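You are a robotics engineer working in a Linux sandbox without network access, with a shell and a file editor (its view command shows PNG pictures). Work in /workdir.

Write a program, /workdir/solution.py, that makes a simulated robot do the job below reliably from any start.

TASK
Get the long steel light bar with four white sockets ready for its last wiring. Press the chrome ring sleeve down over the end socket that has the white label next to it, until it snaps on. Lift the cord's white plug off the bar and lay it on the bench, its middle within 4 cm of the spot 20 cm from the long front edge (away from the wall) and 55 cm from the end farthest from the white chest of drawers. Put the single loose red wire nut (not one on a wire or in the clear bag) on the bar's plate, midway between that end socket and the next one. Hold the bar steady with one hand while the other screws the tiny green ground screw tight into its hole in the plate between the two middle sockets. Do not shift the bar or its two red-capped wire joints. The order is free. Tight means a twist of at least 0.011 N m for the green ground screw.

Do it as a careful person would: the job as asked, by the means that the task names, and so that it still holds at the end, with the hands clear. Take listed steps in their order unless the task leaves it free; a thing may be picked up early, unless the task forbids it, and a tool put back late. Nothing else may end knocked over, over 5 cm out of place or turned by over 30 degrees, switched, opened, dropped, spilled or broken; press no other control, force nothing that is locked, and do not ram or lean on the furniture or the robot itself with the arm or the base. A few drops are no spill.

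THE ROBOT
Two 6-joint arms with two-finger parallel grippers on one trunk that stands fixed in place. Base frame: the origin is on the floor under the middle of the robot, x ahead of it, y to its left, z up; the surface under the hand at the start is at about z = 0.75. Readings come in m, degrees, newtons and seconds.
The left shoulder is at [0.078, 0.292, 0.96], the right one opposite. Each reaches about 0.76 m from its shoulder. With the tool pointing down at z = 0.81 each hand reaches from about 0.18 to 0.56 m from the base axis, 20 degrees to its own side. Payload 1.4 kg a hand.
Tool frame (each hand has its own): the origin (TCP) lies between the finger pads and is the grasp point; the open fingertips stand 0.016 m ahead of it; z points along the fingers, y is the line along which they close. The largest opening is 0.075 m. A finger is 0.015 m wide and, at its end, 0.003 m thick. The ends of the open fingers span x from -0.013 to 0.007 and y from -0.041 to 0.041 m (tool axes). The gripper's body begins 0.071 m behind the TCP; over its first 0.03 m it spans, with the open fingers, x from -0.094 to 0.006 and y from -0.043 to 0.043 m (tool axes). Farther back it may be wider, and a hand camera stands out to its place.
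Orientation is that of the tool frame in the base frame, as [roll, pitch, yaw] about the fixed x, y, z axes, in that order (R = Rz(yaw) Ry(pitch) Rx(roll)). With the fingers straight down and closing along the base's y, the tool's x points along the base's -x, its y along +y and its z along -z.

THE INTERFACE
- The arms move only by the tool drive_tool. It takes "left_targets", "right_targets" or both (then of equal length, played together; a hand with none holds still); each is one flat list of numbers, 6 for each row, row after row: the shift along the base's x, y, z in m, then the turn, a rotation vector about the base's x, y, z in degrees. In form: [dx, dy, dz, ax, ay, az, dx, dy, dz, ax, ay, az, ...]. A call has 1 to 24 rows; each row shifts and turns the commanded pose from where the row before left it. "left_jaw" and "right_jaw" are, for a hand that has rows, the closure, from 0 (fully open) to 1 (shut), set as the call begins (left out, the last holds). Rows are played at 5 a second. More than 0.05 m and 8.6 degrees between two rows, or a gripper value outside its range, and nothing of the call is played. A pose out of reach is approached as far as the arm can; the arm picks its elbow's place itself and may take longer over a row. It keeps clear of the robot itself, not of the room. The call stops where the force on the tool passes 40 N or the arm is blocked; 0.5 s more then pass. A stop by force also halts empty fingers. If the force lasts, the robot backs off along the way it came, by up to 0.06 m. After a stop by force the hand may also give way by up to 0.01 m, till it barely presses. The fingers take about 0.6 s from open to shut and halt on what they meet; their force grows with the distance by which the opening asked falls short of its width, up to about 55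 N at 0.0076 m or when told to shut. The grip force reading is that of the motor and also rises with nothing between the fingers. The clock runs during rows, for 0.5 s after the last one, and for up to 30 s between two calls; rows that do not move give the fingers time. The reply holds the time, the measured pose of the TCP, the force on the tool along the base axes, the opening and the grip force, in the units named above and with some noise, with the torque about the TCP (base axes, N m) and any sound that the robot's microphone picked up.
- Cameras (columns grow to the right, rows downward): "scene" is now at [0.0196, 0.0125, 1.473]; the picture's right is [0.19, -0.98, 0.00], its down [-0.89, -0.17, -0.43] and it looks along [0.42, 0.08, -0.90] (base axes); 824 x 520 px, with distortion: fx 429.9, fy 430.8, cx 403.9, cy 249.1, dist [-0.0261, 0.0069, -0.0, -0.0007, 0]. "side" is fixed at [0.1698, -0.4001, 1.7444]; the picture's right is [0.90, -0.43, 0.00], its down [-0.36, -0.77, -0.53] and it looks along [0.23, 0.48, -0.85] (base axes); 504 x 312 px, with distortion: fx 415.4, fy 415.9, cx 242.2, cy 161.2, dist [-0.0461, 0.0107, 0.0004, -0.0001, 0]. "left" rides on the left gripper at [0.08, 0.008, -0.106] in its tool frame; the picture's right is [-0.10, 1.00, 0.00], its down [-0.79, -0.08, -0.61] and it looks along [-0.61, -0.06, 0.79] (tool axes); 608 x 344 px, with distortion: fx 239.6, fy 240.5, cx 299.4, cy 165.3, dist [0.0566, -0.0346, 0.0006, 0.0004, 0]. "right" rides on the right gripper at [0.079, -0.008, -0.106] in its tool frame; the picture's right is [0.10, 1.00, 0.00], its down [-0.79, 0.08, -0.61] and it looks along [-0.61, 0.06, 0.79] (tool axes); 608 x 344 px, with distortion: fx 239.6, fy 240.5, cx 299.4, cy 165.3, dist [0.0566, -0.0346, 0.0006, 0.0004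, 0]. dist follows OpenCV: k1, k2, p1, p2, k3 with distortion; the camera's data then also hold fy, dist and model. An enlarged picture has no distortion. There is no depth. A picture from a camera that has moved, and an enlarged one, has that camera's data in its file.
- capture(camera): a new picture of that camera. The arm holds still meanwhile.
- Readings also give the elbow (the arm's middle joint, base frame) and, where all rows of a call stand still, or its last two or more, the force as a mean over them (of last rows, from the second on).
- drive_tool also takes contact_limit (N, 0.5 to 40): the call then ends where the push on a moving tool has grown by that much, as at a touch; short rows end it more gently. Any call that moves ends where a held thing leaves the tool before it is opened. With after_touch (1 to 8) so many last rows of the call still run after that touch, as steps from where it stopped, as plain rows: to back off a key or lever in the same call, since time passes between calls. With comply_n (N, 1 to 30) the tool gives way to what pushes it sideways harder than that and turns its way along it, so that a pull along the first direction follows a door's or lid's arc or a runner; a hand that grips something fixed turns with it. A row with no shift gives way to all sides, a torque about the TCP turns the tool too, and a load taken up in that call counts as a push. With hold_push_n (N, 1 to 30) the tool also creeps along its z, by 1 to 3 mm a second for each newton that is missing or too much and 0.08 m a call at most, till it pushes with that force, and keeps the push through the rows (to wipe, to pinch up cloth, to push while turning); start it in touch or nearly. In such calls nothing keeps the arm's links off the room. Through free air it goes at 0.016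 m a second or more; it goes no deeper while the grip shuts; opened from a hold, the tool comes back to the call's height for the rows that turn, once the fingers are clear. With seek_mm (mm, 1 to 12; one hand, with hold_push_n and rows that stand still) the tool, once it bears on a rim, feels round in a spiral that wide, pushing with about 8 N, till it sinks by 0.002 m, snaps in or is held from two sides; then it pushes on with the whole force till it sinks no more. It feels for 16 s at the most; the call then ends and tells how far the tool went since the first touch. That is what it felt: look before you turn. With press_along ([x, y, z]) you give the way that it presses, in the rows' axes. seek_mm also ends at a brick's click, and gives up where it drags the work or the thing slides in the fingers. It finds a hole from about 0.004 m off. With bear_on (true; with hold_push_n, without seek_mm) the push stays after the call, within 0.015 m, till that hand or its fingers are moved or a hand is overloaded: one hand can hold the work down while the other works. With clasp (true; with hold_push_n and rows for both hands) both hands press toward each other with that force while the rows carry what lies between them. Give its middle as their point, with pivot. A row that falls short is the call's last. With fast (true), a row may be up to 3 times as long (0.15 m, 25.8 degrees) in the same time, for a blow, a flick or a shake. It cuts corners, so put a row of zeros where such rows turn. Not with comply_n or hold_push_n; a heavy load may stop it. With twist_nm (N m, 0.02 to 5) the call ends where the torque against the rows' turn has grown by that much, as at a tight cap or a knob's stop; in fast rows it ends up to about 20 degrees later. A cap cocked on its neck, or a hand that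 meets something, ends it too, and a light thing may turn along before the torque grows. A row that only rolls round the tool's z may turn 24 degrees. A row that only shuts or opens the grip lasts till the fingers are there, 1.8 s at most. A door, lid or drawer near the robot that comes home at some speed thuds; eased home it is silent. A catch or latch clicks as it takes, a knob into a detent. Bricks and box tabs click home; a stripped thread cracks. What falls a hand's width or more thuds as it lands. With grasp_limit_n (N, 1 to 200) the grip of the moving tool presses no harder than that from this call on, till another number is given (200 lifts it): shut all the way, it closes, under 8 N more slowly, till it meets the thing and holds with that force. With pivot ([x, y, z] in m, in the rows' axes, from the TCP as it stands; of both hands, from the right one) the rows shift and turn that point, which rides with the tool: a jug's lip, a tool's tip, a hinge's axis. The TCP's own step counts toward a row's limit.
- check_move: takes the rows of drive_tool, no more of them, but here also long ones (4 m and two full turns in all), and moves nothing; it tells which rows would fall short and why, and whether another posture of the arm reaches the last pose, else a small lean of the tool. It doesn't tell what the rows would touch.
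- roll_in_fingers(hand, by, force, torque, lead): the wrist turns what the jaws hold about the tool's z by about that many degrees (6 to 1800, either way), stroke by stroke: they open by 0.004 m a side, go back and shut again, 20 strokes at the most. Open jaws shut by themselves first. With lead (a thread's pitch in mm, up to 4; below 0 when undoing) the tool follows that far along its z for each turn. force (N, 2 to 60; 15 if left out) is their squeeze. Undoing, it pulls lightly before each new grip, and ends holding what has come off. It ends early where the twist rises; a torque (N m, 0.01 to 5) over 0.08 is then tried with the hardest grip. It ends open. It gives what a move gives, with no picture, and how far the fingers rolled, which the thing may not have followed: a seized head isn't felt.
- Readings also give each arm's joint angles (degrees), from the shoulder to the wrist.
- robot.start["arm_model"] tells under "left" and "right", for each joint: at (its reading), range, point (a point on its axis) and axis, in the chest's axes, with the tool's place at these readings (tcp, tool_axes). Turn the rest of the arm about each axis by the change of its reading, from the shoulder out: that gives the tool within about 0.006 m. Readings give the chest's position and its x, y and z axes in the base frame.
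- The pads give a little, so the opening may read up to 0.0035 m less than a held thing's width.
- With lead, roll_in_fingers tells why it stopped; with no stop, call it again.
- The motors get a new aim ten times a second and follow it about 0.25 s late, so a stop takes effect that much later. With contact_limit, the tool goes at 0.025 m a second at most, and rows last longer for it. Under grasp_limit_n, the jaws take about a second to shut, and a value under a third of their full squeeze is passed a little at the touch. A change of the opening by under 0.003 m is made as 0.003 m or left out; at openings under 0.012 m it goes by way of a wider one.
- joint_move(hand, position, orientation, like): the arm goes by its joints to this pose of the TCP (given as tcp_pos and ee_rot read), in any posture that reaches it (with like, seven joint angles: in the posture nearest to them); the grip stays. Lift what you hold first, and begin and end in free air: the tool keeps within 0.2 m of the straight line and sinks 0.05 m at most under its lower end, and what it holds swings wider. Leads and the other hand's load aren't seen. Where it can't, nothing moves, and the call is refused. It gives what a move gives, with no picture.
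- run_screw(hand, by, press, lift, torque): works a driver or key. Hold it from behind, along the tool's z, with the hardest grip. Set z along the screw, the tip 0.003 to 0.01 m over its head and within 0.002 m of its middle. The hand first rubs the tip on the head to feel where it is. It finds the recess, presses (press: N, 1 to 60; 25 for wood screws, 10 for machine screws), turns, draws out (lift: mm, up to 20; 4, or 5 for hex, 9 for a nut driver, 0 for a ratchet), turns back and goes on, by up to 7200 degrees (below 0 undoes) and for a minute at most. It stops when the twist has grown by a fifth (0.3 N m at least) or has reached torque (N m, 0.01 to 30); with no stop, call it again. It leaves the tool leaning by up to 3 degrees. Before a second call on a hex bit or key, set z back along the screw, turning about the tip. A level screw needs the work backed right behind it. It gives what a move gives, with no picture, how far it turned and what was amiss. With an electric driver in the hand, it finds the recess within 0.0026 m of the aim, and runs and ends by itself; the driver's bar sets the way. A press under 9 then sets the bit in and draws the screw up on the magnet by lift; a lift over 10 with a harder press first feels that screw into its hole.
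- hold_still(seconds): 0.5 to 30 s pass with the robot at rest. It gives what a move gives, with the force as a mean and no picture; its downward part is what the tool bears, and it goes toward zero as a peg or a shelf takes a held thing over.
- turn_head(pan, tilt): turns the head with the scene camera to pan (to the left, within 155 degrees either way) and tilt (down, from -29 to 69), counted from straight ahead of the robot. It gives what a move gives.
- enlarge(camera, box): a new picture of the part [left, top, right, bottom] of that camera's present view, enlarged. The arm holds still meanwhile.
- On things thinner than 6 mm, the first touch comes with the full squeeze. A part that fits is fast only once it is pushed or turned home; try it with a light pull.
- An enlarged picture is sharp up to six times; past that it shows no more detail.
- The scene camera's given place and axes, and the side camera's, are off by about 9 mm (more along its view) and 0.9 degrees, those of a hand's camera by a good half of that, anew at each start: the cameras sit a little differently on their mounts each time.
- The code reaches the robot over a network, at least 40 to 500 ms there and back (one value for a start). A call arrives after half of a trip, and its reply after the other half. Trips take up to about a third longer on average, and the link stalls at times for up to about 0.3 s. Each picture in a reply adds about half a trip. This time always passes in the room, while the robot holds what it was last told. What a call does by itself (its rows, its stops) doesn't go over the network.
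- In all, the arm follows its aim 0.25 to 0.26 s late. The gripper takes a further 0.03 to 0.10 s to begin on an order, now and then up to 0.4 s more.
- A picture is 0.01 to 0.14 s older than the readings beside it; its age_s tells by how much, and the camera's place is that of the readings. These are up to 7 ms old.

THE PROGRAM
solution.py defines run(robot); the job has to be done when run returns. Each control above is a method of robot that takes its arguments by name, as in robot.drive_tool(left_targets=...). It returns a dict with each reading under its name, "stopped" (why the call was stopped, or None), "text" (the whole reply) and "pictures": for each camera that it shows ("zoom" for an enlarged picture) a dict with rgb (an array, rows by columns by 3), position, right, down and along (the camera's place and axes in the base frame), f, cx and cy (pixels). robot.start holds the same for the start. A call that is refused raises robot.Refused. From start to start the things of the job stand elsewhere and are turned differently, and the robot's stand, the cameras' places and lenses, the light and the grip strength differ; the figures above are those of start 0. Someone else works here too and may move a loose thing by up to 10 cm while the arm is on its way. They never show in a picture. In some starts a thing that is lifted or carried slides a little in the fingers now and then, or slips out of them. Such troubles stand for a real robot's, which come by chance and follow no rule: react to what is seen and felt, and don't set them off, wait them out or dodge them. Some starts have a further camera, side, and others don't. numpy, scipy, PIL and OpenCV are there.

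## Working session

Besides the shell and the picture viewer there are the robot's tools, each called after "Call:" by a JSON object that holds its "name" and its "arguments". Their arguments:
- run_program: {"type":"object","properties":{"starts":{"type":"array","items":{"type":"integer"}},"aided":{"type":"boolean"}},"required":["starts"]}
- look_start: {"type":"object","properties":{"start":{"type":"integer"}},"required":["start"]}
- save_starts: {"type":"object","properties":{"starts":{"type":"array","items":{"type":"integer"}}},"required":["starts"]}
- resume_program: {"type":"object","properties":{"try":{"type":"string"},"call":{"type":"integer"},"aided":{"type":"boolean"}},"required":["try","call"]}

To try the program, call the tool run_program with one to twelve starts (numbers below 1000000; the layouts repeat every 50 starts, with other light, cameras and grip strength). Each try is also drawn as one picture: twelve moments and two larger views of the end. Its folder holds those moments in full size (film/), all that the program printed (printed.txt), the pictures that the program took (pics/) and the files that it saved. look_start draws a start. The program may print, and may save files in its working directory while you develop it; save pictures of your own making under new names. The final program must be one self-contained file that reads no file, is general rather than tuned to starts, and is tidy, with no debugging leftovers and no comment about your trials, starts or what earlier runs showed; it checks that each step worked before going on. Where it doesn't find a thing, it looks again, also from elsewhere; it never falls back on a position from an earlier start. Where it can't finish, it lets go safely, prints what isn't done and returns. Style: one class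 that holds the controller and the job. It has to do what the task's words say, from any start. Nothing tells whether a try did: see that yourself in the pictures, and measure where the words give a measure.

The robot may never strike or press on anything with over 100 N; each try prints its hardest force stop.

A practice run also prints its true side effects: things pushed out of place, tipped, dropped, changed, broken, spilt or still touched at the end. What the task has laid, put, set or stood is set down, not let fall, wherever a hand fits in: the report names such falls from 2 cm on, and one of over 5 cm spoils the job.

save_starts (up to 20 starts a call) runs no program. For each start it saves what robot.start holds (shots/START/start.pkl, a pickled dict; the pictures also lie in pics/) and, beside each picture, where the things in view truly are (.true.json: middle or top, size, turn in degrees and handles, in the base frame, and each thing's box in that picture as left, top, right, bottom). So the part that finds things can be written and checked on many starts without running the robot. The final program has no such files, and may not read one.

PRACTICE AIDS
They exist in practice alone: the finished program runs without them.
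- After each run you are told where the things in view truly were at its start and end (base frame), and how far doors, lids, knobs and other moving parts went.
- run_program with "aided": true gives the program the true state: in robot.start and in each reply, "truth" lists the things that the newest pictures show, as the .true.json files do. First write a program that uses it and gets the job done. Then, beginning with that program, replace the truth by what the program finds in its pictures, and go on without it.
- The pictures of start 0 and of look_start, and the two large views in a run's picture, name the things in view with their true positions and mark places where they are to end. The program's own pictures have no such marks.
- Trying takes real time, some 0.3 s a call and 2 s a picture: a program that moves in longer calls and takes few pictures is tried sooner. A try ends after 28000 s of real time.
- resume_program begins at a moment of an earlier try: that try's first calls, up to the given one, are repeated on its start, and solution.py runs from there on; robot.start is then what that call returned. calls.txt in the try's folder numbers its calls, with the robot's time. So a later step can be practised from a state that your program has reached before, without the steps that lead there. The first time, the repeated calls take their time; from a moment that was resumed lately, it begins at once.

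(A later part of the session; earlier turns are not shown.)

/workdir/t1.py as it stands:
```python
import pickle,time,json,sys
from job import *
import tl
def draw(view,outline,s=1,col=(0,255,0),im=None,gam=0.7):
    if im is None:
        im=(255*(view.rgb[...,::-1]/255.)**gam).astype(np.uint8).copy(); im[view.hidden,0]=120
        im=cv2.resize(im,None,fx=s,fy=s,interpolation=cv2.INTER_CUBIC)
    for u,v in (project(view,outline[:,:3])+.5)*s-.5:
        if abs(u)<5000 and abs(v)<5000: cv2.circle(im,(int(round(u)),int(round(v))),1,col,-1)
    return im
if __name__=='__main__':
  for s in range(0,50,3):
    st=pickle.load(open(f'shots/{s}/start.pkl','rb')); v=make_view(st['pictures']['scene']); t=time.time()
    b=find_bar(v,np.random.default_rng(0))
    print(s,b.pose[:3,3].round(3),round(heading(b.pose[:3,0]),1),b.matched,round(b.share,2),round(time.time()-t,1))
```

```bash
cd /workdir; sed -n 990,1460p job.py
```

```text
            for arm in (self.left, self.right):
                self.park(arm, aside)
            self.gaze, self.head = dict(pan=pan, tilt=tilt), self.turn_head(pan, tilt)
            rough = find_bar(self.head, self.random).pose
            self.overview = self.head_view(rough[:3, 3], 2.2)
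            poses = [rough @ rigid(turn=about_z(way)) for way in (0, 180)]
            best = best_fit(self.overview, bar_outline, poses, np.diag([2, 2, 5, 15, 15, 8]) * MM, self.random, 6000, 1)
            if best.matched > 300 and best.share > 0.55:
                self.bar = rigid([*best.pose[:2, 3], BENCH], about_z(heading(best.pose[:3, 0])))
                self.head.pose = self.overview.pose = self.bar @ np.linalg.inv(best.pose) @ self.overview.pose
                return True
        raise Failed("the light bar isn't to be seen")

    def find_the_spot(self):
        """Measures the plug's spot from the bench's edges, which show to either side of the robot."""
        views, spread = [self.head], np.diag([12, 12, 8, 15, 15, 15]) * MM
        for aside in (0.44, 0.25):
            for arm, pan in ((self.left, 50), (self.right, -50)):
                self.park(arm, aside)
                view = self.turn_head(pan, 54)
                best = best_fit(view, bar_outline, [self.bar], spread, self.random, 30000, 1)
                if best.matched > 120:
                    view.pose = self.bar @ np.linalg.inv(best.pose) @ view.pose
                    views.append(view)
            self.call("turn_head", **self.gaze)
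            self.spot = find_spot(views)
            if self.spot is not None:
                return
        raise Failed("the bench's edges aren't to be seen")

    def find_nut(self, view, near, reach, _):
        """The pose of the loose wire nut, or None. Those on wires and in the bag lie in pairs."""
        nuts = find_nuts(view)

        def merit(nut):
            paired = any(0 < size(nut.pose[:3, 3] - other.pose[:3, 3]) < 0.035 for other in nuts)
            return nut.share + 0.2 * nut.upright - 0.3 * paired

        free = [nut for nut in nuts if size(nut.pose[:3, 3] - near) < reach
                and size((nut.pose[:3, 3] - self.right.points[0])[:2]) < 0.66
                and all(size(nut.pose[:3, 3] - other) > 0.014 for other in self.other_nuts)]
        loose = max(free, key=merit, default=None)
        if loose is None or not self.other_nuts and merit(loose) < 0.8:
            return None
        self.other_nuts = self.other_nuts or [nut.pose[:3, 3] for nut in nuts if nut is not loose]
        return loose.pose

    def seek(self, thing):
        """Looks for a thing with the head and then, from several sides, with its hand."""
        arm, known = thing.arm, thing.pose is not None
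        near = (thing.pose if known else self.bar)[:3, 3]
        self.park(arm)
        for zoom, reach in ((4, 0.14), (2.2, 0.4), (1.4, 0.55))[0 if known else 1:]:
            found = thing.find(self.head_view(near, zoom), near, reach, self.random)
            if found is not None:
                thing.pose = found
                return
        for aside in (0, -0.1, 0.1):
            bearing = self.bearing(arm, near) + 200 * aside
            tip = near + aside * level(bearing + 90) - 0.05 * level(bearing)
            self.travel(arm, self.overhead(arm, tool_at(tip, self.bearing(arm, tip))), OPEN)
            found = thing.find(self.locate(arm), near, 0.25, self.random)
            if found is not None:
                thing.pose = found
                return
        raise Failed(f"the {thing.name} isn't to be seen")

    def close_in(self, thing, grasp, width, heights, least=0):
        """Brings the open fingers down to the last of these heights over their grasp, following the thing."""
        arm = thing.arm
        for _ in range(6):
            self.travel(arm, self.in_reach(arm, grasp(thing.pose), heights[0], least), width)
            for height in heights[1:]:
                self.locate(arm)
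                place = thing.pose[:3, 3]
                seen = thing.find(self.look(arm, place, thing.zoom), place, 0.04, self.random)
                if seen is None:
                    self.seek(thing)
                    break
                thing.pose = seen
                if size((seen[:3, 3] - place)[:2]) > 0.012:
                    break
                goal = self.in_reach(arm, grasp(seen), height)
                if size(difference(goal, self.pose(arm))[:3]) > 0.03:
                    self.move(arm, rigid(4 * MM * UP) @ goal, step=0.01)
                self.settle(arm, goal, 1.2 * MM, 1.5 * MM + 0.1 * height)
            else:
                return
        raise Failed(f"the hand can't get at the {thing.name}")

    def on_bar(self, point):
        return put(np.linalg.inv(self.bar), point)

    # ------------------------------------------------------------ the plug

    def draw_through(self, along):
        """Draws the plug by its cord along the plate, from this place to beyond the leads that arch over it."""
        arm, yaw = self.left, heading(self.bar[:3, 0])
        grip_at = -38 * MM if along > 0.05 else min(along - 0.145, -0.135)
        cord = put(self.bar, [grip_at, -0.033, PLATE])
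        self.travel(arm, self.in_reach(arm, tool_at(cord, yaw), 0.06), 0.02)
        for height in (0.028, 0.012, 1.5 * MM):
            self.locate(arm)
            seen = find_cord(self.look(arm, cord, 2.5), self.bar, grip_at)
            if seen is None and height > 0.02:
                raise Slipped("the cord isn't to be seen on the plate")
            cord = cord if seen is None else seen
            self.settle(arm, self.in_reach(arm, tool_at(cord, yaw), height), 1.3 * MM, 1.5 * MM + 0.1 * height)
        self.grip(arm, 20, 2.5 * MM, 9 * MM)
        end = grip_at - (along - PAST_THE_LEADS) - 5 * MM
        for x, z in ((grip_at - 4 * MM, 0.015), (grip_at - 0.025, 0.016), (end, 0.016), (end, 0.005)):
            if x >= end:
                goal = self.in_reach(arm, tool_at(put(self.bar, [x, -0.038, z]), yaw))
                if self.move(arm, goal, step=0.006)["stopped"]:
                    raise Failed("the plug is caught")
        self.release(arm, 0.02)

    def carry_plug(self):
        """Lifts the plug, carries it low over the cord and lays it on its spot."""
        arm = self.left

        def grasp(plug):
            yaw = heading(plug[:3, 0])
            yaw += 180 * (abs(wrap(yaw - self.bearing(arm, plug[:3, 3]))) > 105)
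            away = self.on_bar(plug[:3, 3])[1] > -0.06
            return tool_at(plug[:3, 3] - 3.5 * MM * UP, yaw, 5 * away, yaw + 90)

        self.close_in(self.plug, grasp, 0.032, (0.06, 0.02, 0))
        self.grip(arm, 25, 0.017, 0.028)
        start, middle = self.pose(arm), self.plug.pose[:3, 3]
        turn = np.radians(wrap(self.bearing(arm, self.spot) - 80 - yaw_of(start)))
        way = self.spot + PLUG_MIDDLE * UP - middle
        for share, height in ((0, 0.032), (0.1, 0.032), (0.5, 0.032), (1, 0.025), (1, 0.004)):
            goal = motion(np.r_[share * way, 0, 0, share * turn], middle) @ start
            self.move(arm, self.in_reach(arm, goal, height), step=0.008)
        self.locate(arm)
        self.lower(arm, TIP * UP, tip_of(goal) - MM * UP, 2 * MM, 5 * MM)
        self.release(arm, 0.042)
        self.plug.pose = rigid(self.spot + PLUG_MIDDLE * UP)

    def lay_plug(self):
        """One round of work on the plug; tells whether it was found lying on its spot."""
        if self.spot is None:
            self.find_the_spot()
        self.ready(self.left)
        self.seek(self.plug)
        middle = self.plug.pose[:3, 3]
        if size((middle - self.spot)[:2]) < 0.022:
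            return True
        along, across, _ = self.on_bar(middle)
        if along > PAST_THE_LEADS + 0.014 and abs(across) < 0.06:
            self.draw_through(along)
            self.plug.pose = self.bar @ rigid([PAST_THE_LEADS, -0.02, PLUG_MIDDLE], about_z(45))
        else:
            self.carry_plug()
        return False

    # ------------------------------------------------------------ the ground screw

    def hold_bar(self):
        """Takes the bar's front flange in the right hand."""
        arm = self.right
        grasp = tool_at(put(self.bar, FLANGE), heading(self.bar[:3, 0]))
        self.travel(arm, self.in_reach(arm, grasp, 0.07), 0.016)
        self.locate(arm)
        self.move(arm, self.in_reach(arm, grasp, 0.024), step=0.01)
        for height in (0.011, 0.003):
            self.locate(arm)
            self.settle(arm, self.in_reach(arm, grasp, height), MM, 1.5 * MM)
        self.grip(arm, 25, 0.5 * MM, 5 * MM)

    def measure_screw(self, guess, normal=None):
        """The screw's top near a guessed pose, or None; with a normal, on that plane through the guess."""
        view = self.look(self.left, guess[:3, 3], 8)
        top, eye = fit_screw(view, guess, self.random), view.pose[:3, 3]
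        if top is None or normal is None:
            return top
        return eye + (top - eye) * ((guess[:3, 3] - eye) @ normal) / ((top - eye) @ normal)

    def pinch_pose(self, place, yaw, point=PINCH):
        """The left hand's pose for the screw, with a point that rides with it at this place."""
        pose = self.in_reach(self.left, tool_at(place, yaw, SCREW_LEAN))
        return rigid(place - put(pose, point)) @ pose

    def measure_head(self, normal=None):
        """Looks at the screw as it stands between the open fingers; gives the place for the pinch."""
        top = self.measure_screw(self.screw.pose, normal)
        if top is None:
            raise Slipped("the screw isn't standing between the fingers")
        self.screw.pose = rigid(top)
        return top - SCREW_GRIP * UP

    def screw_in_hand(self, held, normal):
        """The pose of the screw's top in the tool's frame, given that it has moved on a plane if at all."""
        pose = self.pose(self.left)
        top = self.measure_screw(pose @ held, normal)
        return held if top is None else rigid(put(np.linalg.inv(pose), top) * [1, 0, 1], held[:3, :3])

    def pick_screw(self):
        """Takes the standing screw so that its tip juts out; gives the pose of its top in the tool's frame."""
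        arm = self.left

        def grasp(screw):
            return self.pinch_pose(screw[:3, 3] - SCREW_GRIP * UP, self.bearing(arm, screw[:3, 3]))

        self.close_in(self.screw, grasp, 0.016, (0.04, 0.02, 0.009))
        self.lower(arm, PINCH, self.measure_head() - MM * UP, 1.5 * MM, 1.5 * MM)
        floor = put(self.touch_down(arm), PINCH)[2]
        self.screw.pose[2, 3] = floor + SCREW_HEIGHT
        for _ in range(10):
            target = self.measure_head(UP)
            miss = put(self.pose(arm), PINCH) - target
            if -0.9 * MM < miss[2] < 0.6 * MM and size(miss[:2]) < 1.6 * MM:
                self.grip(arm, 30, 5 * MM, 9.5 * MM)
                if put(self.pose(arm), PINCH)[2] > floor + 0.4 * MM:
                    return self.screw_in_hand(np.linalg.inv(self.pose(arm)) @ self.screw.pose, UP)
                self.release(arm, 0.016)
                continue
            if miss[2] < 0.6 * MM or size(miss[:2]) > 1.2 * MM + 0.3 * miss[2]:
                self.rise(arm, 2 * MM - min(miss[2], MM))
            self.lower(arm, PINCH, target, 0.7 * MM, 0.7 * MM)
            self.nudge(arm, 2 * MM)
        raise Failed("the fingers don't come to rest at the screw's head")

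    def turn_screw(self, point, yaw, **options):
        """Turns the left hand about the upright through a point that rides with it, to this yaw on the bar."""
        pose = self.pose(self.left)
        turn = wrap(yaw + heading(self.bar[:3, 0]) - yaw_of(pose))
        angles = np.radians(np.linspace(0, turn, int(abs(turn) / 5) + 2)[1:])
        goals = [motion(np.r_[0, 0, 0, 0, 0, angle], put(pose, point)) @ pose for angle in angles]
        return self.move(self.left, *goals, step=0.02, rest=2, **options)

    def thread_holds(self):
        """Pulls lightly on the screw: a thread that has caught keeps the hand down."""
        arm, start = self.left, self.tip(self.left)[2]
        for _ in range(6):
            self.nudge(arm, 4 * MM)
            if self.tip(arm)[2] > start + 3 * MM:
                return False
        self.nudge(arm, -14 * MM)
        return True

    def set_on_hole(self, point, offset):
        """Stands the screw's tip on the plate so that it covers the hole as the hand's camera sees it."""
        arm, hole = self.left, put(self.bar, GROUND_HOLE) + offset

        def sighted(height):
            """The point at this height over the plate that lies in line with the hole."""
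            sight = put(self.pose(arm), arm.mount[:3, 3]) - hole
            return hole + height * sight / sight[2]

        for tries in range(5):
            if tries:
                self.rise(arm, 4 * MM)
            for height in (3.5 * MM, 0.8 * MM):
                self.locate(arm)
                self.lower(arm, point, sighted(self.plate_error) + height * UP, 0.6 * MM, 0.5 * MM)
            self.touch_down(arm)
            self.locate(arm)
            place = put(self.pose(arm), point)
            self.plate_error = np.clip(place[2] - hole[2], -3 * MM, 3 * MM)
            if size((place - sighted(self.plate_error))[:2]) < 1.8 * MM:
                return

    def start_screw(self):
        """Brings the screw to its hole and turns it there till the thread catches."""
        arm, hole, yaw = self.left, put(self.bar, GROUND_HOLE), heading(self.bar[:3, 0]) + STROKE[0]
        held = self.pick_screw()
        point = put(held, -SCREW_HEIGHT * UP)
        self.withdraw(arm, 0.034)
        self.swing(arm, self.pinch_pose(put(self.bar, [GROUND_HOLE[0], 0.06, 0.032]), yaw - 25, point))
        self.withdraw(arm, 0.036)
        self.swing(arm, self.pinch_pose(hole + 0.028 * UP, yaw, point))
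        self.screw.pose = rigid(hole + 5 * MM * UP)
        self.locate(arm)
        self.move(arm, self.pinch_pose(hole + 0.016 * UP, yaw, point), step=0.006)
        for forth, aside in ((0, 0), (0, 0), (1.5, 0), (-1.5, 0), (0, 1.5), (0, -1.5)):
            held = self.screw_in_hand(held, level(yaw))
            point = put(held, -SCREW_HEIGHT * UP)
            self.settle(arm, self.pinch_pose(hole + 0.009 * UP, yaw, point), 1.5 * MM, 2.5 * MM)
            self.set_on_hole(point, about_z(yaw) @ [forth, aside, 0] * MM)
            self.turn_screw(point, STROKE[1])
            if self.thread_holds():
                self.screw.pose = rigid(put(self.pose(arm), held[:3, 3]))
                return
            self.rise(arm, 5 * MM)
            self.turn_screw(point, STROKE[0])
        raise Failed("the screw's thread doesn't catch")

    def tighten_screw(self):
        """Turns the screw stroke by stroke, with a new grip each time, till it stops the hand twice."""
        arm, misses = self.left, 0
        for _ in range(30):
            self.nudge(arm, 5 * MM)
            self.release(arm, 0.016)
            self.nudge(arm, 9 * MM)
            self.turn_screw(PINCH, STROKE[0])
            target = self.measure_head()
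            self.lower(arm, PINCH, target + 2 * MM * UP, 1.5 * MM, 0.8 * MM)
            self.nudge(arm, -3 * MM)
            try:
                self.grip(arm, 15, 5 * MM, 9.5 * MM)
                point = put(np.linalg.inv(self.pose(arm)), target) * [1, 0, 1]
                if all(self.turn_screw(point, STROKE[1], twist_nm=0.04)["stopped"] for _ in range(2)):
                    self.release(arm, 0.016)
                    return
            except Slipped:
                misses += 1
                if misses == 4:
                    raise
        raise Failed("the screw doesn't come tight")

    def screw_in(self):
        """Starts the screw in its hole, unless it stands there already, and tightens it."""
        arm, hole = self.left, put(self.bar, GROUND_HOLE)
        self.seek(self.screw)
        if self.threaded and size((self.screw.pose[:3, 3] - hole)[:2]) < 7 * MM:
            yaw = heading(self.bar[:3, 0]) + STROKE[0]
            self.travel(arm, self.pinch_pose(hole + 0.05 * UP, yaw), 0.016)
            self.screw.pose = rigid(hole + SCREW_HEIGHT * UP)
            for height in (0.025, 0.01):
                self.locate(arm)
                self.settle(arm, self.pinch_pose(hole + height * UP, yaw), 1.5 * MM, 2.5 * MM)
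        else:
            self.start_screw()
            self.threaded = True
        self.tighten_screw()
        self.rise(arm, 4 * MM)
        top = self.measure_screw(self.screw.pose)
        self.withdraw(arm)
        return top is not None and size(top - hole) < 0.012

    def drive_screw(self):
        """Holds the bar with the right hand for as long as the left one works on the screw."""
        for arm in (self.left, self.right):
            self.ready(arm)
        self.hold_bar()
        trouble = self.attempt(self.screw_in, 3, self.left)
        if trouble:
            raise Failed(trouble)
        self.let_go(self.right)
        return True

    # ------------------------------------------------------------ the sleeve

    def measure_sleeve(self, view, guess):
        """The sleeve's pose near a guess, or None."""
        best = best_fit(view, sleeve_outline, [guess], np.diag([3, 3, 3, 60, 60, 0]) * MM, self.random, 6000, 1.5)
        return best.pose if best.matched > 50 and best.share > 0.45 else None

    def press_sleeve(self):
        """Carries the sleeve to the socket by the label and presses it down; tells whether it snapped on."""
        arm, seat = self.right, put(self.bar, SLEEVE_SEAT)
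        top = put(self.bar, [SOCKETS[3], 0, SOCKET_TOP])
        self.ready(arm)
        self.seek(self.sleeve)

        def grasp(sleeve):
            tip = sleeve[:3, 3] + 7 * MM * UP
            places = [(place, self.bearing(arm, place)) for place in (tip, tip + 0.05 * UP, top + 0.02 * UP)]
            return tool_at(tip, places[0][1], self.least_lean(arm, places))

        self.close_in(self.sleeve, grasp, OPEN, (0.06, 0.012, 0))
        self.grip(arm, 35, 0.044, 0.053)
        held = np.linalg.inv(self.pose(arm)) @ self.sleeve.pose
        turn = about_z(self.bearing(arm, top) - yaw_of(self.pose(arm)))
        beside = top + 0.055 * level(heading(self.sleeve.pose[:3, 3] - top))

        def over(place, height):
            return self.in_reach(arm, rigid(place, turn) @ np.linalg.inv(held), height)

        self.move(arm, self.in_reach(arm, self.pose(arm), 0.025), over(beside, -0.005), step=0.008)
        for place in (beside, top):
            self.locate(arm)
            guess = self.pose(arm) @ held
            seen = self.measure_sleeve(self.look(arm, guess[:3, 3], 2), guess)
            if seen is not None:
                held = np.linalg.inv(self.pose(arm)) @ seen
            self.settle(arm, over(place, 0.006), 4 * MM if place is beside else MM, 2 * MM)
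            self.settle(arm, over(top, 0.006), 2 * MM, 3 * MM)
        self.locate(arm)
        snapped = False
        for _ in range(45):
            miss = put(self.pose(arm), held[:3, 3]) - seat
            steer = np.clip(-0.5 * miss[:2], -MM, MM) * (miss[2] > 6 * MM)
            reply = self.play(arm, [np.r_[steer, -2 * MM, 0, 0, 0] / 4] * 4 + [STILL])
            snapped = "snap" in reply["text"]
            if snapped or reply["stopped"] or miss[2] < -6 * MM:
                break
        self.play(arm, [np.r_[-MM * UP, 0, 0, 0]] * 8 + [STILL])
        self.play(arm, [np.r_[2 * MM * UP, 0, 0, 0]] * 7 + [STILL])
        self.release(arm, OPEN)
        self.withdraw(arm, 0.08)
        self.locate(arm)
        seen = self.measure_sleeve(self.look(arm, seat, 2), rigid(seat))
        return snapped and seen is not None and size(seen[:3, 3] - seat) < 4 * MM

    # ------------------------------------------------------------ the wire nut

    def place_nut(self):
        """One round of work on the wire nut; tells whether it was found on its spot."""
        arm, spot = self.right, put(self.bar, NUT_SPOT)
        self.ready(arm)
        self.seek(self.nut)
        if size((self.nut.pose[:3, 3] - spot)[:2]) < 0.015:
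            return True

        def grasp(nut):
            yaw, upright = self.bearing(arm, nut[:3, 3]), nut[2, 2] > 0.7
            tip = np.r_[nut[:2, 3], BENCH + (0.009 if upright else 0.003)]
            lean = self.least_lean(arm, [(tip, yaw), (spot + 0.03 * UP, self.bearing(arm, spot))])
            return tool_at(tip, yaw if upright else yaw + wrap(heading(nut[:3, 2]) - yaw, 180), lean)

        self.close_in(self.nut, grasp, 0.034, (0.06, 0.022, 0))
        self.grip(arm, 15, 6 * MM, 16 * MM)
        start, foot = self.pose(arm), np.r_[self.nut.pose[:2, 3], BENCH]
        turn = np.radians(wrap(self.bearing(arm, spot) - yaw_of(start)))
        for share, height in ((0, 0.028), (0.1, 0.02), (1, 0.018)):
            goal = motion(np.r_[share * (spot - foot), 0, 0, share * turn], foot) @ start
            self.move(arm, self.in_reach(arm, goal, height), step=0.008)
        self.nut.pose = rigid(spot + NUT_HEIGHT / 2 * UP)
        self.locate(arm)
        self.settle(arm, self.in_reach(arm, goal, 0.006), 1.5 * MM, 2 * MM)
        self.lower(arm, TIP * UP, tip_of(goal) - 0.5 * MM * UP, MM, 2 * MM)
        self.release(arm, 0.034)
        return False

    # ------------------------------------------------------------ the job

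    def ready(self, arm):
        """Makes sure that this hand's camera is calibrated and that the other hand is out of its way."""
        self.park(self.right if arm is self.left else self.left)
        if not arm.calibrated:
            self.calibrate(arm)

    def attempt(self, step, rounds, arm):
        """Repeats a hand's step till it finds its work done; gives the last trouble if it doesn't."""
        trouble = "it doesn't end up where it belongs"
        for _ in range(rounds):
            try:
                if step():
                    return None
            except (Failed, self.robot.Refused) as error:
                trouble = str(error)
                self.let_go(arm)
        return trouble

    def run(self):
        for task, step, rounds, arm in (("The light bar isn't found", self.find_the_bar, 1, self.left),
                                        ("The plug isn't laid on its spot", self.lay_plug, 7, self.left),
                                        ("The ground screw isn't screwed tight", self.drive_screw, 2, self.right),
                                        ("The sleeve isn't snapped on", self.press_sleeve, 4, self.right),
                                        ("The wire nut isn't on the plate", self.place_nut, 5, self.right)):
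            trouble = self.attempt(step, rounds, arm)
            if trouble:
                print(f"{task}: {trouble}.")
            if self.bar is None:
                print("Nothing of the job is done.")
                return
        for arm in (self.left, self.right):
            self.attempt(lambda: self.park(arm) or True, 1, arm)


def run(robot):
    Job(robot).run()
```

```bash
cd /workdir; cat dev.py; cat ed.py; cat t13.py; cat t15.py
```

```text
import sys,pickle,time,os,glob,hashlib,traceback
sys.path.insert(0,'/workdir')
import job
from job import *
from t1 import draw
np.set_printoptions(precision=1,suppress=True,linewidth=200,legacy='1.25')
LAST={}; CUR=[None]
LOG=open('log.txt','a') if os.getcwd()!='/workdir' else sys.stdout
def log(*a): print(*a,file=LOG,flush=True)
def say(*a): print(*a); LOG is sys.stdout or log(*a)
_fit=job.fit
def fit2(*a,**k):
    r=_fit(*a,**k); LAST['fit']=r; return r
job.fit=fit2
_best=job.best_fit
def best2(view,outline_of,*a,**k):
    r=_best(view,outline_of,*a,**k); j=CUR[0]; LAST['best']=r
    if j is not None and j.bar is not None:
        j.snap(view,outline_of.__name__[:-8],outline_of(r.pose,view))
        log(f'  fit#{j.n}',outline_of.__name__[:-8],r.matched,round(r.share,2),j.B(r.pose[:3,3]),'yaw',round(wrap(heading(r.pose[:3,0])-heading(j.bar[:3,0]))),'tilt',round(np.degrees(np.arccos(min(1,r.pose[2,2])))))
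    return r
job.best_fit=best2
_cord=job.find_cord
def cord2(view,bar,along):
    r=_cord(view,bar,along); j=CUR[0]
    if j: j.snap(view,'cord',pts=None if r is None else r+3*MM*UP); log(f'  cord#{j.n}',None if r is None else j.B(r))
    return r
job.find_cord=cord2
_nuts=job.find_nuts
def nuts2(view):
    r=_nuts(view); j=CUR[0]
    if j: j.snap(view,'nuts',pts=[n.pose[:3,3] for n in r] or None); log(f'  nuts#{j.n}',[(j.B(n.pose[:3,3]).tolist(),int(n.upright),round(n.share,2)) for n in r[:4]])
    return r
job.find_nuts=nuts2
_screw=job.find_screw
def screw2(view,*a):
    r=_screw(view,*a); j=CUR[0]
    if j: j.snap(view,'speck',pts=None if r is None else r[:3,3]); log(f'  speck#{j.n}',None if r is None else j.B(r[:3,3]))
    return r
job.find_screw=screw2
_line=job.strongest_line
def line2(*a):
    r=_line(*a); log('  line',round(heading(r[0]),2),round(r[1],4),round(r[2],1)); return r
job.strongest_line=line2
TRACE='find_the_bar find_the_spot calibrate seek close_in draw_through carry_plug lay_plug hold_bar pick_screw start_screw tighten_screw drive_screw press_sleeve place_nut let_go thread_holds grip release lower settle turn_screw measure_screw rise withdraw set_on_hole nudge screw_in_hand touch_down screw_in'.split()
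BIG='lay_plug screw_in drive_screw press_sleeve place_nut'.split()
class Dev(Job):
    n=0; goal=None; PICS=True; plate_error=0.
    def B(s,p): return (s.on_bar(p)*1000).round(1)
    def snap(s,view,tag,outline=None,pts=None):
        s.n+=1
        im=draw(view,np.zeros((0,7)) if outline is None else outline)
        if pts is not None:
            for u,v in project(view,np.atleast_2d(pts)):
                if abs(u)<5000 and abs(v)<5000: cv2.drawMarker(im,(int(round(u)),int(round(v))),(255,0,255),cv2.MARKER_CROSS,12,1)
        cv2.imwrite(f'd{s.n:03d}_{tag}.jpg',im)
        if tag!='loc' or not view.located: pickle.dump((view,s.bar),open(f'd{s.n:03d}_{tag}.pkl','wb'))
    def locate(s,arm,view=None):
        t=time.time(); v=super().locate(arm,view); r=LAST['fit']
        log(f'  locate#{s.n+1}',arm.name,'' if v.located else 'FAILED',r.matched,round(r.share,2),'tw',(r.twist[:3]*1000).round(1),np.degrees(r.twist[3:]).round(1),'tip',s.B(s.tip(arm)),round(time.time()-t,1))
        s.snap(v,'loc',bar_outline(s.bar,v)); return v
    def call(s,control,**k):
        r=super().call(control,**k); b=brief(r)
        if r.get('stopped') or 'heard' in r['text']: log('  !! call',s.calls,r.get('stopped'),'|',b)
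        return r
    def state(s,arm): 
        P=s.pose(arm); return f"{arm.name[0].upper()} tip {s.B(s.tip(arm))} yaw {wrap(yaw_of(P)-heading(s.bar[:3,0])):.0f} lean {np.degrees(np.arccos(min(1,-P[2,2]))):.0f} w {1000*float(s.read(arm,'width')):.1f} Fz {s.read(arm,'ft_force')[2]}"
    def __init__(s,robot):
        super().__init__(robot); s.calls=0; s.robot=Proxy(robot,s); CUR[0]=s; s.truth={}; s.note(robot.start)
    def note(s,r):
        for t in r.get('truth',[]) or []:
            if t['name'] in NAMES and 'centre' in t: s.truth[t['name']]=t
    def T(s,name):
        t=s.truth.get(name); b=s.truth.get('vanity light bar')
        if not t or not b: return None
        if not hasattr(s,'tb'): s.tb=rigid(np.r_[b['centre'][:2],.75]+[-.00025,.0005,0],about_z(-84.2))
        return (put(np.linalg.inv(s.tb),t['centre'])*1000).round().astype(int).tolist(),t.get('yaw'),t.get('tilt')
    def dump(s):
        os.makedirs('st',exist_ok=True)
        d={k:v for k,v in s.__dict__.items() if k not in('robot','goal','plug','screw','sleeve','nut')}
        d['poses']={k:getattr(s,k).pose for k in('plug','screw','sleeve','nut')}
        d['now']={k:v for k,v in s.now.items() if k not in('pictures','truth')}
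        class P(pickle.Pickler):
            def persistent_id(self,o):
                if isinstance(o,np.ndarray) and o.size>100000:
                    if id(o) not in HEAVY:
                        f=f'/workdir/heavy/{hashlib.md5(o.tobytes()).hexdigest()}.npy'; HEAVY[id(o)]=(o,f)
                        if not os.path.exists(f): np.save(f,o)
                    return HEAVY[id(o)][1]
        with open(f'st/{s.calls}.pkl','wb') as f: P(f).dump(d)
    @classmethod
    def load(c,robot,run,call,start=None):
        class U(pickle.Unpickler):
            def persistent_load(self,f): return np.load(f)
        s=c.__new__(c); d=U(open(glob.glob(f'/workdir/runs/{run:03d}_start{"*" if start is None else start}/st/{call}.pkl')[0],'rb')).load()
        poses=d.pop('poses'); s.__dict__.update(d); s.name_things()
        for k,p in poses.items(): getattr(s,k).pose=p
        s.robot=Proxy(robot,s); CUR[0]=s; return s
    def mark(s,tag): s.dump(); say('== MARK',tag,s.calls)
HEAVY={}
NAMES={'green ground screw':'screw','extension cord plug':'plug','spare wire nut':'nut','chrome socket sleeve':'sleeve','vanity light bar':'bar'}
def traced(name):
    def f(s,*a,**k):
        c=s.calls; t0=time.time(); arm=a[0] if a and hasattr(a[0],'lens') else (a[0].arm if a and hasattr(a[0],'arm') else s.left)
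        if name not in('grip','release','lower','settle','turn_screw','measure_screw','rise','withdraw','nudge','screw_in_hand','touch_down'): log(f'> {name} @{c}',getattr(a[0],'name','') if a else '')
        try: r=getattr(Job,name)(s,*a,**k)
        except Exception as e:
            (say if name in BIG else log)(f'< {name} @{c}-{s.calls} RAISED',repr(e)); raise
        extra=''
        if name in('lower','settle'): extra='miss '+str(((put(s.pose(arm),a[1])-a[2]) if name=='lower' else s.tip(arm)-tip_of(a[1]))*1000)
        if name in('turn_screw','thread_holds','pick_screw'): extra=str(s.T('green ground screw'))
        if name=='measure_screw' and r is not None:
            extra=f"top {s.B(r)} in tool {put(np.linalg.inv(s.pose(arm)),r)*1000} truth {s.T('green ground screw')}"
        if name=='touch_down': extra=f'touch tip {s.B(tip_of(r))}'
        if name=='set_on_hole': extra=f'plate_error {s.plate_error*1000:.1f} point {s.B(put(s.pose(arm),a[0]))}'
        if name in('pick_screw','screw_in_hand'): extra+=f' held {r[:3,3]*1000} pitch {np.degrees(np.arctan2(r[0,2],-r[2,2])):.0f}'
        if name in('seek','close_in'): extra=f"at {s.B(a[0].pose[:3,3])} truth {[s.T(n) for n,m in NAMES.items() if m in a[0].name]}"
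        if name=='find_the_spot': extra=f'spot {s.B(s.spot)} (true {put(np.linalg.inv(TB),[.315,.19,.75])*1000})'
        shown=r['stopped'] if isinstance(r,dict) else ('' if isinstance(r,np.ndarray) else round(r*1000,1) if isinstance(r,float) else r)
        if name in BIG: say(f'< {name} @{c}-{s.calls}',shown,f'{time.time()-t0:.0f}s')
        elif s.calls>c: log(f'< {name} @{c}-{s.calls}',shown,s.state(arm) if s.bar is not None else '',extra)
        return r
    return f
for n in TRACE: setattr(Dev,n,traced(n))
class Proxy:
    def __init__(s,r,j): s.r=r; s.j=j; s.start=r.start; s.Refused=getattr(r,'Refused',Exception)
    def __getattr__(s,n):
        def f(**k):
            s.j.dump(); out=getattr(s.r,n)(**k); s.j.calls+=1; s.j.note(out); return out
        return f
TB=rigid([0.50675,0.0695,0.75],about_z(-84.2))
def brief(r):
    keys=('time_s','left_','right_','chest','head')
    return ' | '.join(l for l in r['text'].split('\n') if not l.startswith(keys))[:400]
def sub(old,new,f='job.py'):
    s=open(f).read(); assert s.count(old)==1,(s.count(old),old); open(f,'w').write(s.replace(old,new))
def between(a,b,new,f='job.py'):
    s=open(f).read(); assert s.count(a)==1,(s.count(a),a); i=s.index(a); j=s.index(b,i); open(f,'w').write(s[:i]+new+s[j:])
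import sys
from dev import *
run,start,a,b=map(int,sys.argv[1:5]); side=sys.argv[5] if len(sys.argv)>5 else 'left'
class R: start={}
for c in range(a,b+1):
    try: j=Dev.load(R,run,c,start)
    except Exception as e: continue
    arm=getattr(j,side)
    print(c,j.state(arm),'F',j.read(arm,'ft_force'),'T',j.read(arm,'wrist_torque').round(2).tolist(),'q',j.read(arm,'joint angles')[JOINTS],(j.now.get('stopped') or '')[:20])
import sys,re
from dev import *
run=int(sys.argv[1])
class U(pickle.Unpickler):
    def persistent_load(self,f): return None
def points(j,arm):
    q=j.angles(arm); pose=np.eye(4); P=[]
    for p,a,ang in zip(arm.points,arm.axes,q-arm.zero):
        P.append(put(pose,p)); pose=pose@motion(np.r_[0,0,0,ang*a],p)
    return np.array(P)+arm.errors[6:]
for start in map(int,sys.argv[2:]):
    d=f'runs/{run:03d}_start{start}'; n=max(int(os.path.basename(f)[:-4]) for f in glob.glob(d+'/st/*.pkl'))
    last=None; out=[]; near=[]; t0=None; sw=None
    for c in range(n+1):
        if not os.path.exists(f'{d}/st/{c}.pkl'): continue
        j=Job.__new__(Job); j.__dict__.update(U(open(f'{d}/st/{c}.pkl','rb')).load())
        t=j.truth.get('vanity light bar')
        if t is None or j.bar is None: continue
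        cur=np.r_[np.array(t['centre'][:2])*1000,t['yaw']]
        if t0 is None: t0=cur
        if last is None or (cur!=last).any(): out.append(f'{c}:{(cur-t0).round(1).tolist()}')
        last=cur
        P=points(j,j.left); shade=put(j.bar,[-.112,.140,.357])
        h=min(size((p-shade)[:2]) for p in P[3:]); k=3+np.argmin([size((p-shade)[:2]) for p in P[3:]])
        if h<.125: near.append((c,round(h*1000),round(P[k][2]*1000),int(k)))
    print(start,'bar',' '.join(out)); 
    near.sort(key=lambda e:size([e[1],max(0,1050-e[2])])); print('  lamp',near[:14])
```

```bash
cd /workdir; grep -n "touch_down" -B8 runs/046_start9/log.txt | grep -v "fit#" | cut -c1-190 | head -80
```

```text
1-> pick_screw @136 
3-< measure_screw @136-137  L tip [-142.4   82.7   16.1] yaw 80 lean 26 w 15.4 Fz 0.8 top [-144.7   77.5    6.3] in tool [ 9.1  1.4 22.4] truth ([-143, 78, 3], -90.0, 0)
4-< lower @137-142  L tip [-143.8   80.8    3.9] yaw 80 lean 26 w 15.4 Fz 1.8 miss [-1.1 -0.2  0.1]
5-< nudge @142-143 None L tip [-144.1   81.2    3.2] yaw 80 lean 26 w 15.4 Fz 3.8 
6:< touch_down @142-143  L tip [-144.1   81.2    3.2] yaw 80 lean 26 w 15.4 Fz 3.8 touch tip [-143.8   80.8    3.9]
--
21-< rise @170-175 None L tip [-146.3   80.    14.5] yaw 80 lean 24 w 16.3 Fz -2.9 
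22-  locate#41 left  97 0.67 tw [0.1 3.  0.9] [ 0.1 -0.   0.3] tip [-143.2   79.5   13.6] 1.2
23-> pick_screw @176 
25-< measure_screw @176-177  L tip [-143.2   79.5   13.6] yaw 80 lean 24 w 16.3 Fz -2.9 top [-143.2   77.3    6.5] in tool [ 4.9 -0.4 21.5] truth ([-143, 78, 3], -89.0, 0)
26-< lower @177-188  L tip [-142.3   82.     4.4] yaw 80 lean 26 w 16.3 Fz 1.1 miss [ 0.3 -0.1  0.4]
27-< nudge @188-189 None L tip [-142.4   82.3    2.2] yaw 80 lean 26 w 16.3 Fz 3.8 
28-< nudge @189-190 None L tip [-142.1   82.3    1.8] yaw 80 lean 26 w 16.3 Fz 5.4 
29:< touch_down @188-190  L tip [-142.1   82.3    1.8] yaw 80 lean 26 w 16.3 Fz 5.4 touch tip [-142.4   82.3    2.2]
--
52-< release @238-239 None L tip [-141.2   82.3    3.8] yaw 80 lean 26 w 16.3 Fz 0.8 
53-< rise @239-244 None L tip [-140.7   82.    13.4] yaw 80 lean 25 w 16.3 Fz -1.6 
54-  locate#48 left  88 0.64 tw [-0.4 -0.2 -0.2] [-0.  0.  0.] tip [-140.9   82.4   13.6] 0.7
55-> pick_screw @245 
57-< measure_screw @245-246  L tip [-140.9   82.4   13.6] yaw 80 lean 25 w 16.3 Fz -1.6 top [-141.9   77.1    6.7] in tool [ 7.8  0.  20. ] truth ([-142, 78, 3], -88.0, 0)
58-< lower @246-255  L tip [-140.9   81.3    4.9] yaw 80 lean 25 w 16.3 Fz 0.2 miss [-0.2 -0.2  0.7]
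59-< nudge @255-256 None L tip [-140.7   82.5    4.4] yaw 80 lean 26 w 16.3 Fz 1.6 
60:< touch_down @255-256  L tip [-140.7   82.5    4.4] yaw 80 lean 26 w 16.3 Fz 1.6 touch tip [-140.9   81.3    4.9]
--
82-> pick_screw @316 
84-< measure_screw @316-317  L tip [-140.9   75.1   12.3] yaw 80 lean 24 w 16.4 Fz -1.3 top [-140.7   76.3    6.6] in tool [ 1.2  0.  21.7] truth ([-142, 77, 3], -64.0, 0)
85-< lower @317-324  L tip [-140.2   82.    12.2] yaw 80 lean 26 w 16.4 Fz 1.1 miss [1.3 0.5 8.1]
86-< nudge @324-325 None L tip [-139.7   82.2    9.4] yaw 80 lean 26 w 16.4 Fz 2.1 
87-< nudge @325-326 None L tip [-140.    82.7    4.7] yaw 80 lean 26 w 16.4 Fz 2.2 
88-< nudge @326-327 None L tip [-139.9   82.9    2.4] yaw 80 lean 26 w 16.4 Fz 2.7 
89-< nudge @327-328 None L tip [-139.3   83.     1.9] yaw 79 lean 26 w 16.4 Fz 6.3 
90:< touch_down @324-328  L tip [-139.3   83.     1.9] yaw 79 lean 26 w 16.4 Fz 6.3 touch tip [-139.9   82.9    2.4]
--
114-< rise @386-391 None L tip [-139.4   79.3   11.1] yaw 79 lean 24 w 16.4 Fz -2.5 
115-  locate#61 left  91 0.62 tw [0.1 0.5 0. ] [0. 0. 0.] tip [-138.9   79.2   11.1] 0.9
116-> pick_screw @392 
118-< measure_screw @392-393  L tip [-138.9   79.2   11.1] yaw 79 lean 24 w 16.4 Fz -2.5 top [-139.3   76.4    6.3] in tool [ 4.6 -0.1 19.2] truth ([-142, 77, 3], -64.0, 0)
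119-< lower @393-405  L tip [-138.3   80.4    3.4] yaw 79 lean 26 w 16.4 Fz 0.7 miss [-0.4 -0.2 -0.4]
120-< nudge @405-406 None L tip [-138.6   81.4    2.4] yaw 79 lean 26 w 16.4 Fz 3.4 
121-< nudge @406-407 None L tip [-138.5   81.3    2. ] yaw 79 lean 26 w 16.4 Fz 5.6 
122:< touch_down @405-407  L tip [-138.5   81.3    2. ] yaw 79 lean 26 w 16.4 Fz 5.6 touch tip [-138.6   81.4    2.4]
--
137-< rise @436-441 None L tip [-139.2   79.4   12.7] yaw 79 lean 25 w 16.4 Fz -2.7 
138-  locate#66 left  91 0.61 tw [ 0.1  1.  -0.4] [ 0.  -0.   0.1] tip [-138.2   79.2   13.2] 1.0
139-> pick_screw @442 
141-< measure_screw @442-443  L tip [-138.2   79.2   13.2] yaw 79 lean 25 w 16.4 Fz -2.7 top [-138.8   75.8    6.6] in tool [ 5.8 -0.1 20.5] truth ([-142, 77, 3], -64.0, 0)
142-< lower @443-455  L tip [-137.8   81.2    4.7] yaw 79 lean 26 w 16.4 Fz 1.4 miss [ 1.  -0.1  0.6]
143-< nudge @455-456 None L tip [-137.5   81.1    2.7] yaw 79 lean 26 w 16.4 Fz 2.3 
144-< nudge @456-457 None L tip [-137.5   81.1    2.3] yaw 79 lean 26 w 16.4 Fz 4.9 
145:< touch_down @455-457  L tip [-137.5   81.1    2.3] yaw 79 lean 26 w 16.4 Fz 4.9 touch tip [-137.5   81.1    2.7]
--
160-< rise @486-491 None L tip [-138.8   77.4   11.6] yaw 79 lean 24 w 16.4 Fz -1.8 
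161-  locate#71 left  92 0.61 tw [ 0.  1. -0.] [-0.1  0.   0.1] tip [-137.8   77.2   11.6] 1.2
162-> pick_screw @492 
164-< measure_screw @492-493  L tip [-137.8   77.2   11.6] yaw 79 lean 24 w 16.4 Fz -1.8 top [-137.9   76.3    6.1] in tool [ 3.1 -0.  20.6] truth ([-142, 77, 3], -64.0, 0)
165-< lower @493-506  L tip [-136.5   84.5    4.3] yaw 79 lean 26 w 16.4 Fz 2.1 miss [ 3.9 -0.1  0.7]
166-< nudge @506-507 None L tip [-136.3   84.7    2.8] yaw 79 lean 26 w 16.4 Fz 4.1 
167-< nudge @507-508 None L tip [-136.6   84.7    2.5] yaw 79 lean 26 w 16.4 Fz 6.0 
168:< touch_down @506-508  L tip [-136.6   84.7    2.5] yaw 79 lean 26 w 16.4 Fz 6.0 touch tip [-136.3   84.7    2.8]
--
183-< rise @540-545 None L tip [-136.8   80.5   12.4] yaw 79 lean 24 w 16.4 Fz -2.7 
184-  locate#76 left  94 0.63 tw [ 0.3 -0.2  0.3] [ 0.  -0.   0.1] tip [-137.1   80.2   12. ] 1.2
185-> pick_screw @546 
187-< measure_screw @546-547  L tip [-137.1   80.2   12. ] yaw 79 lean 24 w 16.4 Fz -2.7 top [-137.9   75.7    6.4] in tool [ 6.5 -0.1 19.2] truth ([-142, 77, 3], -64.0, 0)
188-< lower @547-559  L tip [-137.3   81.3    4. ] yaw 79 lean 26 w 16.4 Fz 0.5 miss [1.2 0.4 0.1]
189-< nudge @559-560 None L tip [-137.2   80.9    2.4] yaw 79 lean 26 w 16.4 Fz 3.0 
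190-< nudge @560-561 None L tip [-137.3   80.9    2.1] yaw 79 lean 26 w 16.4 Fz 5.4 
191:< touch_down @559-561  L tip [-137.3   80.9    2.1] yaw 79 lean 26 w 16.4 Fz 5.4 touch tip [-137.2   80.9    2.4]
```

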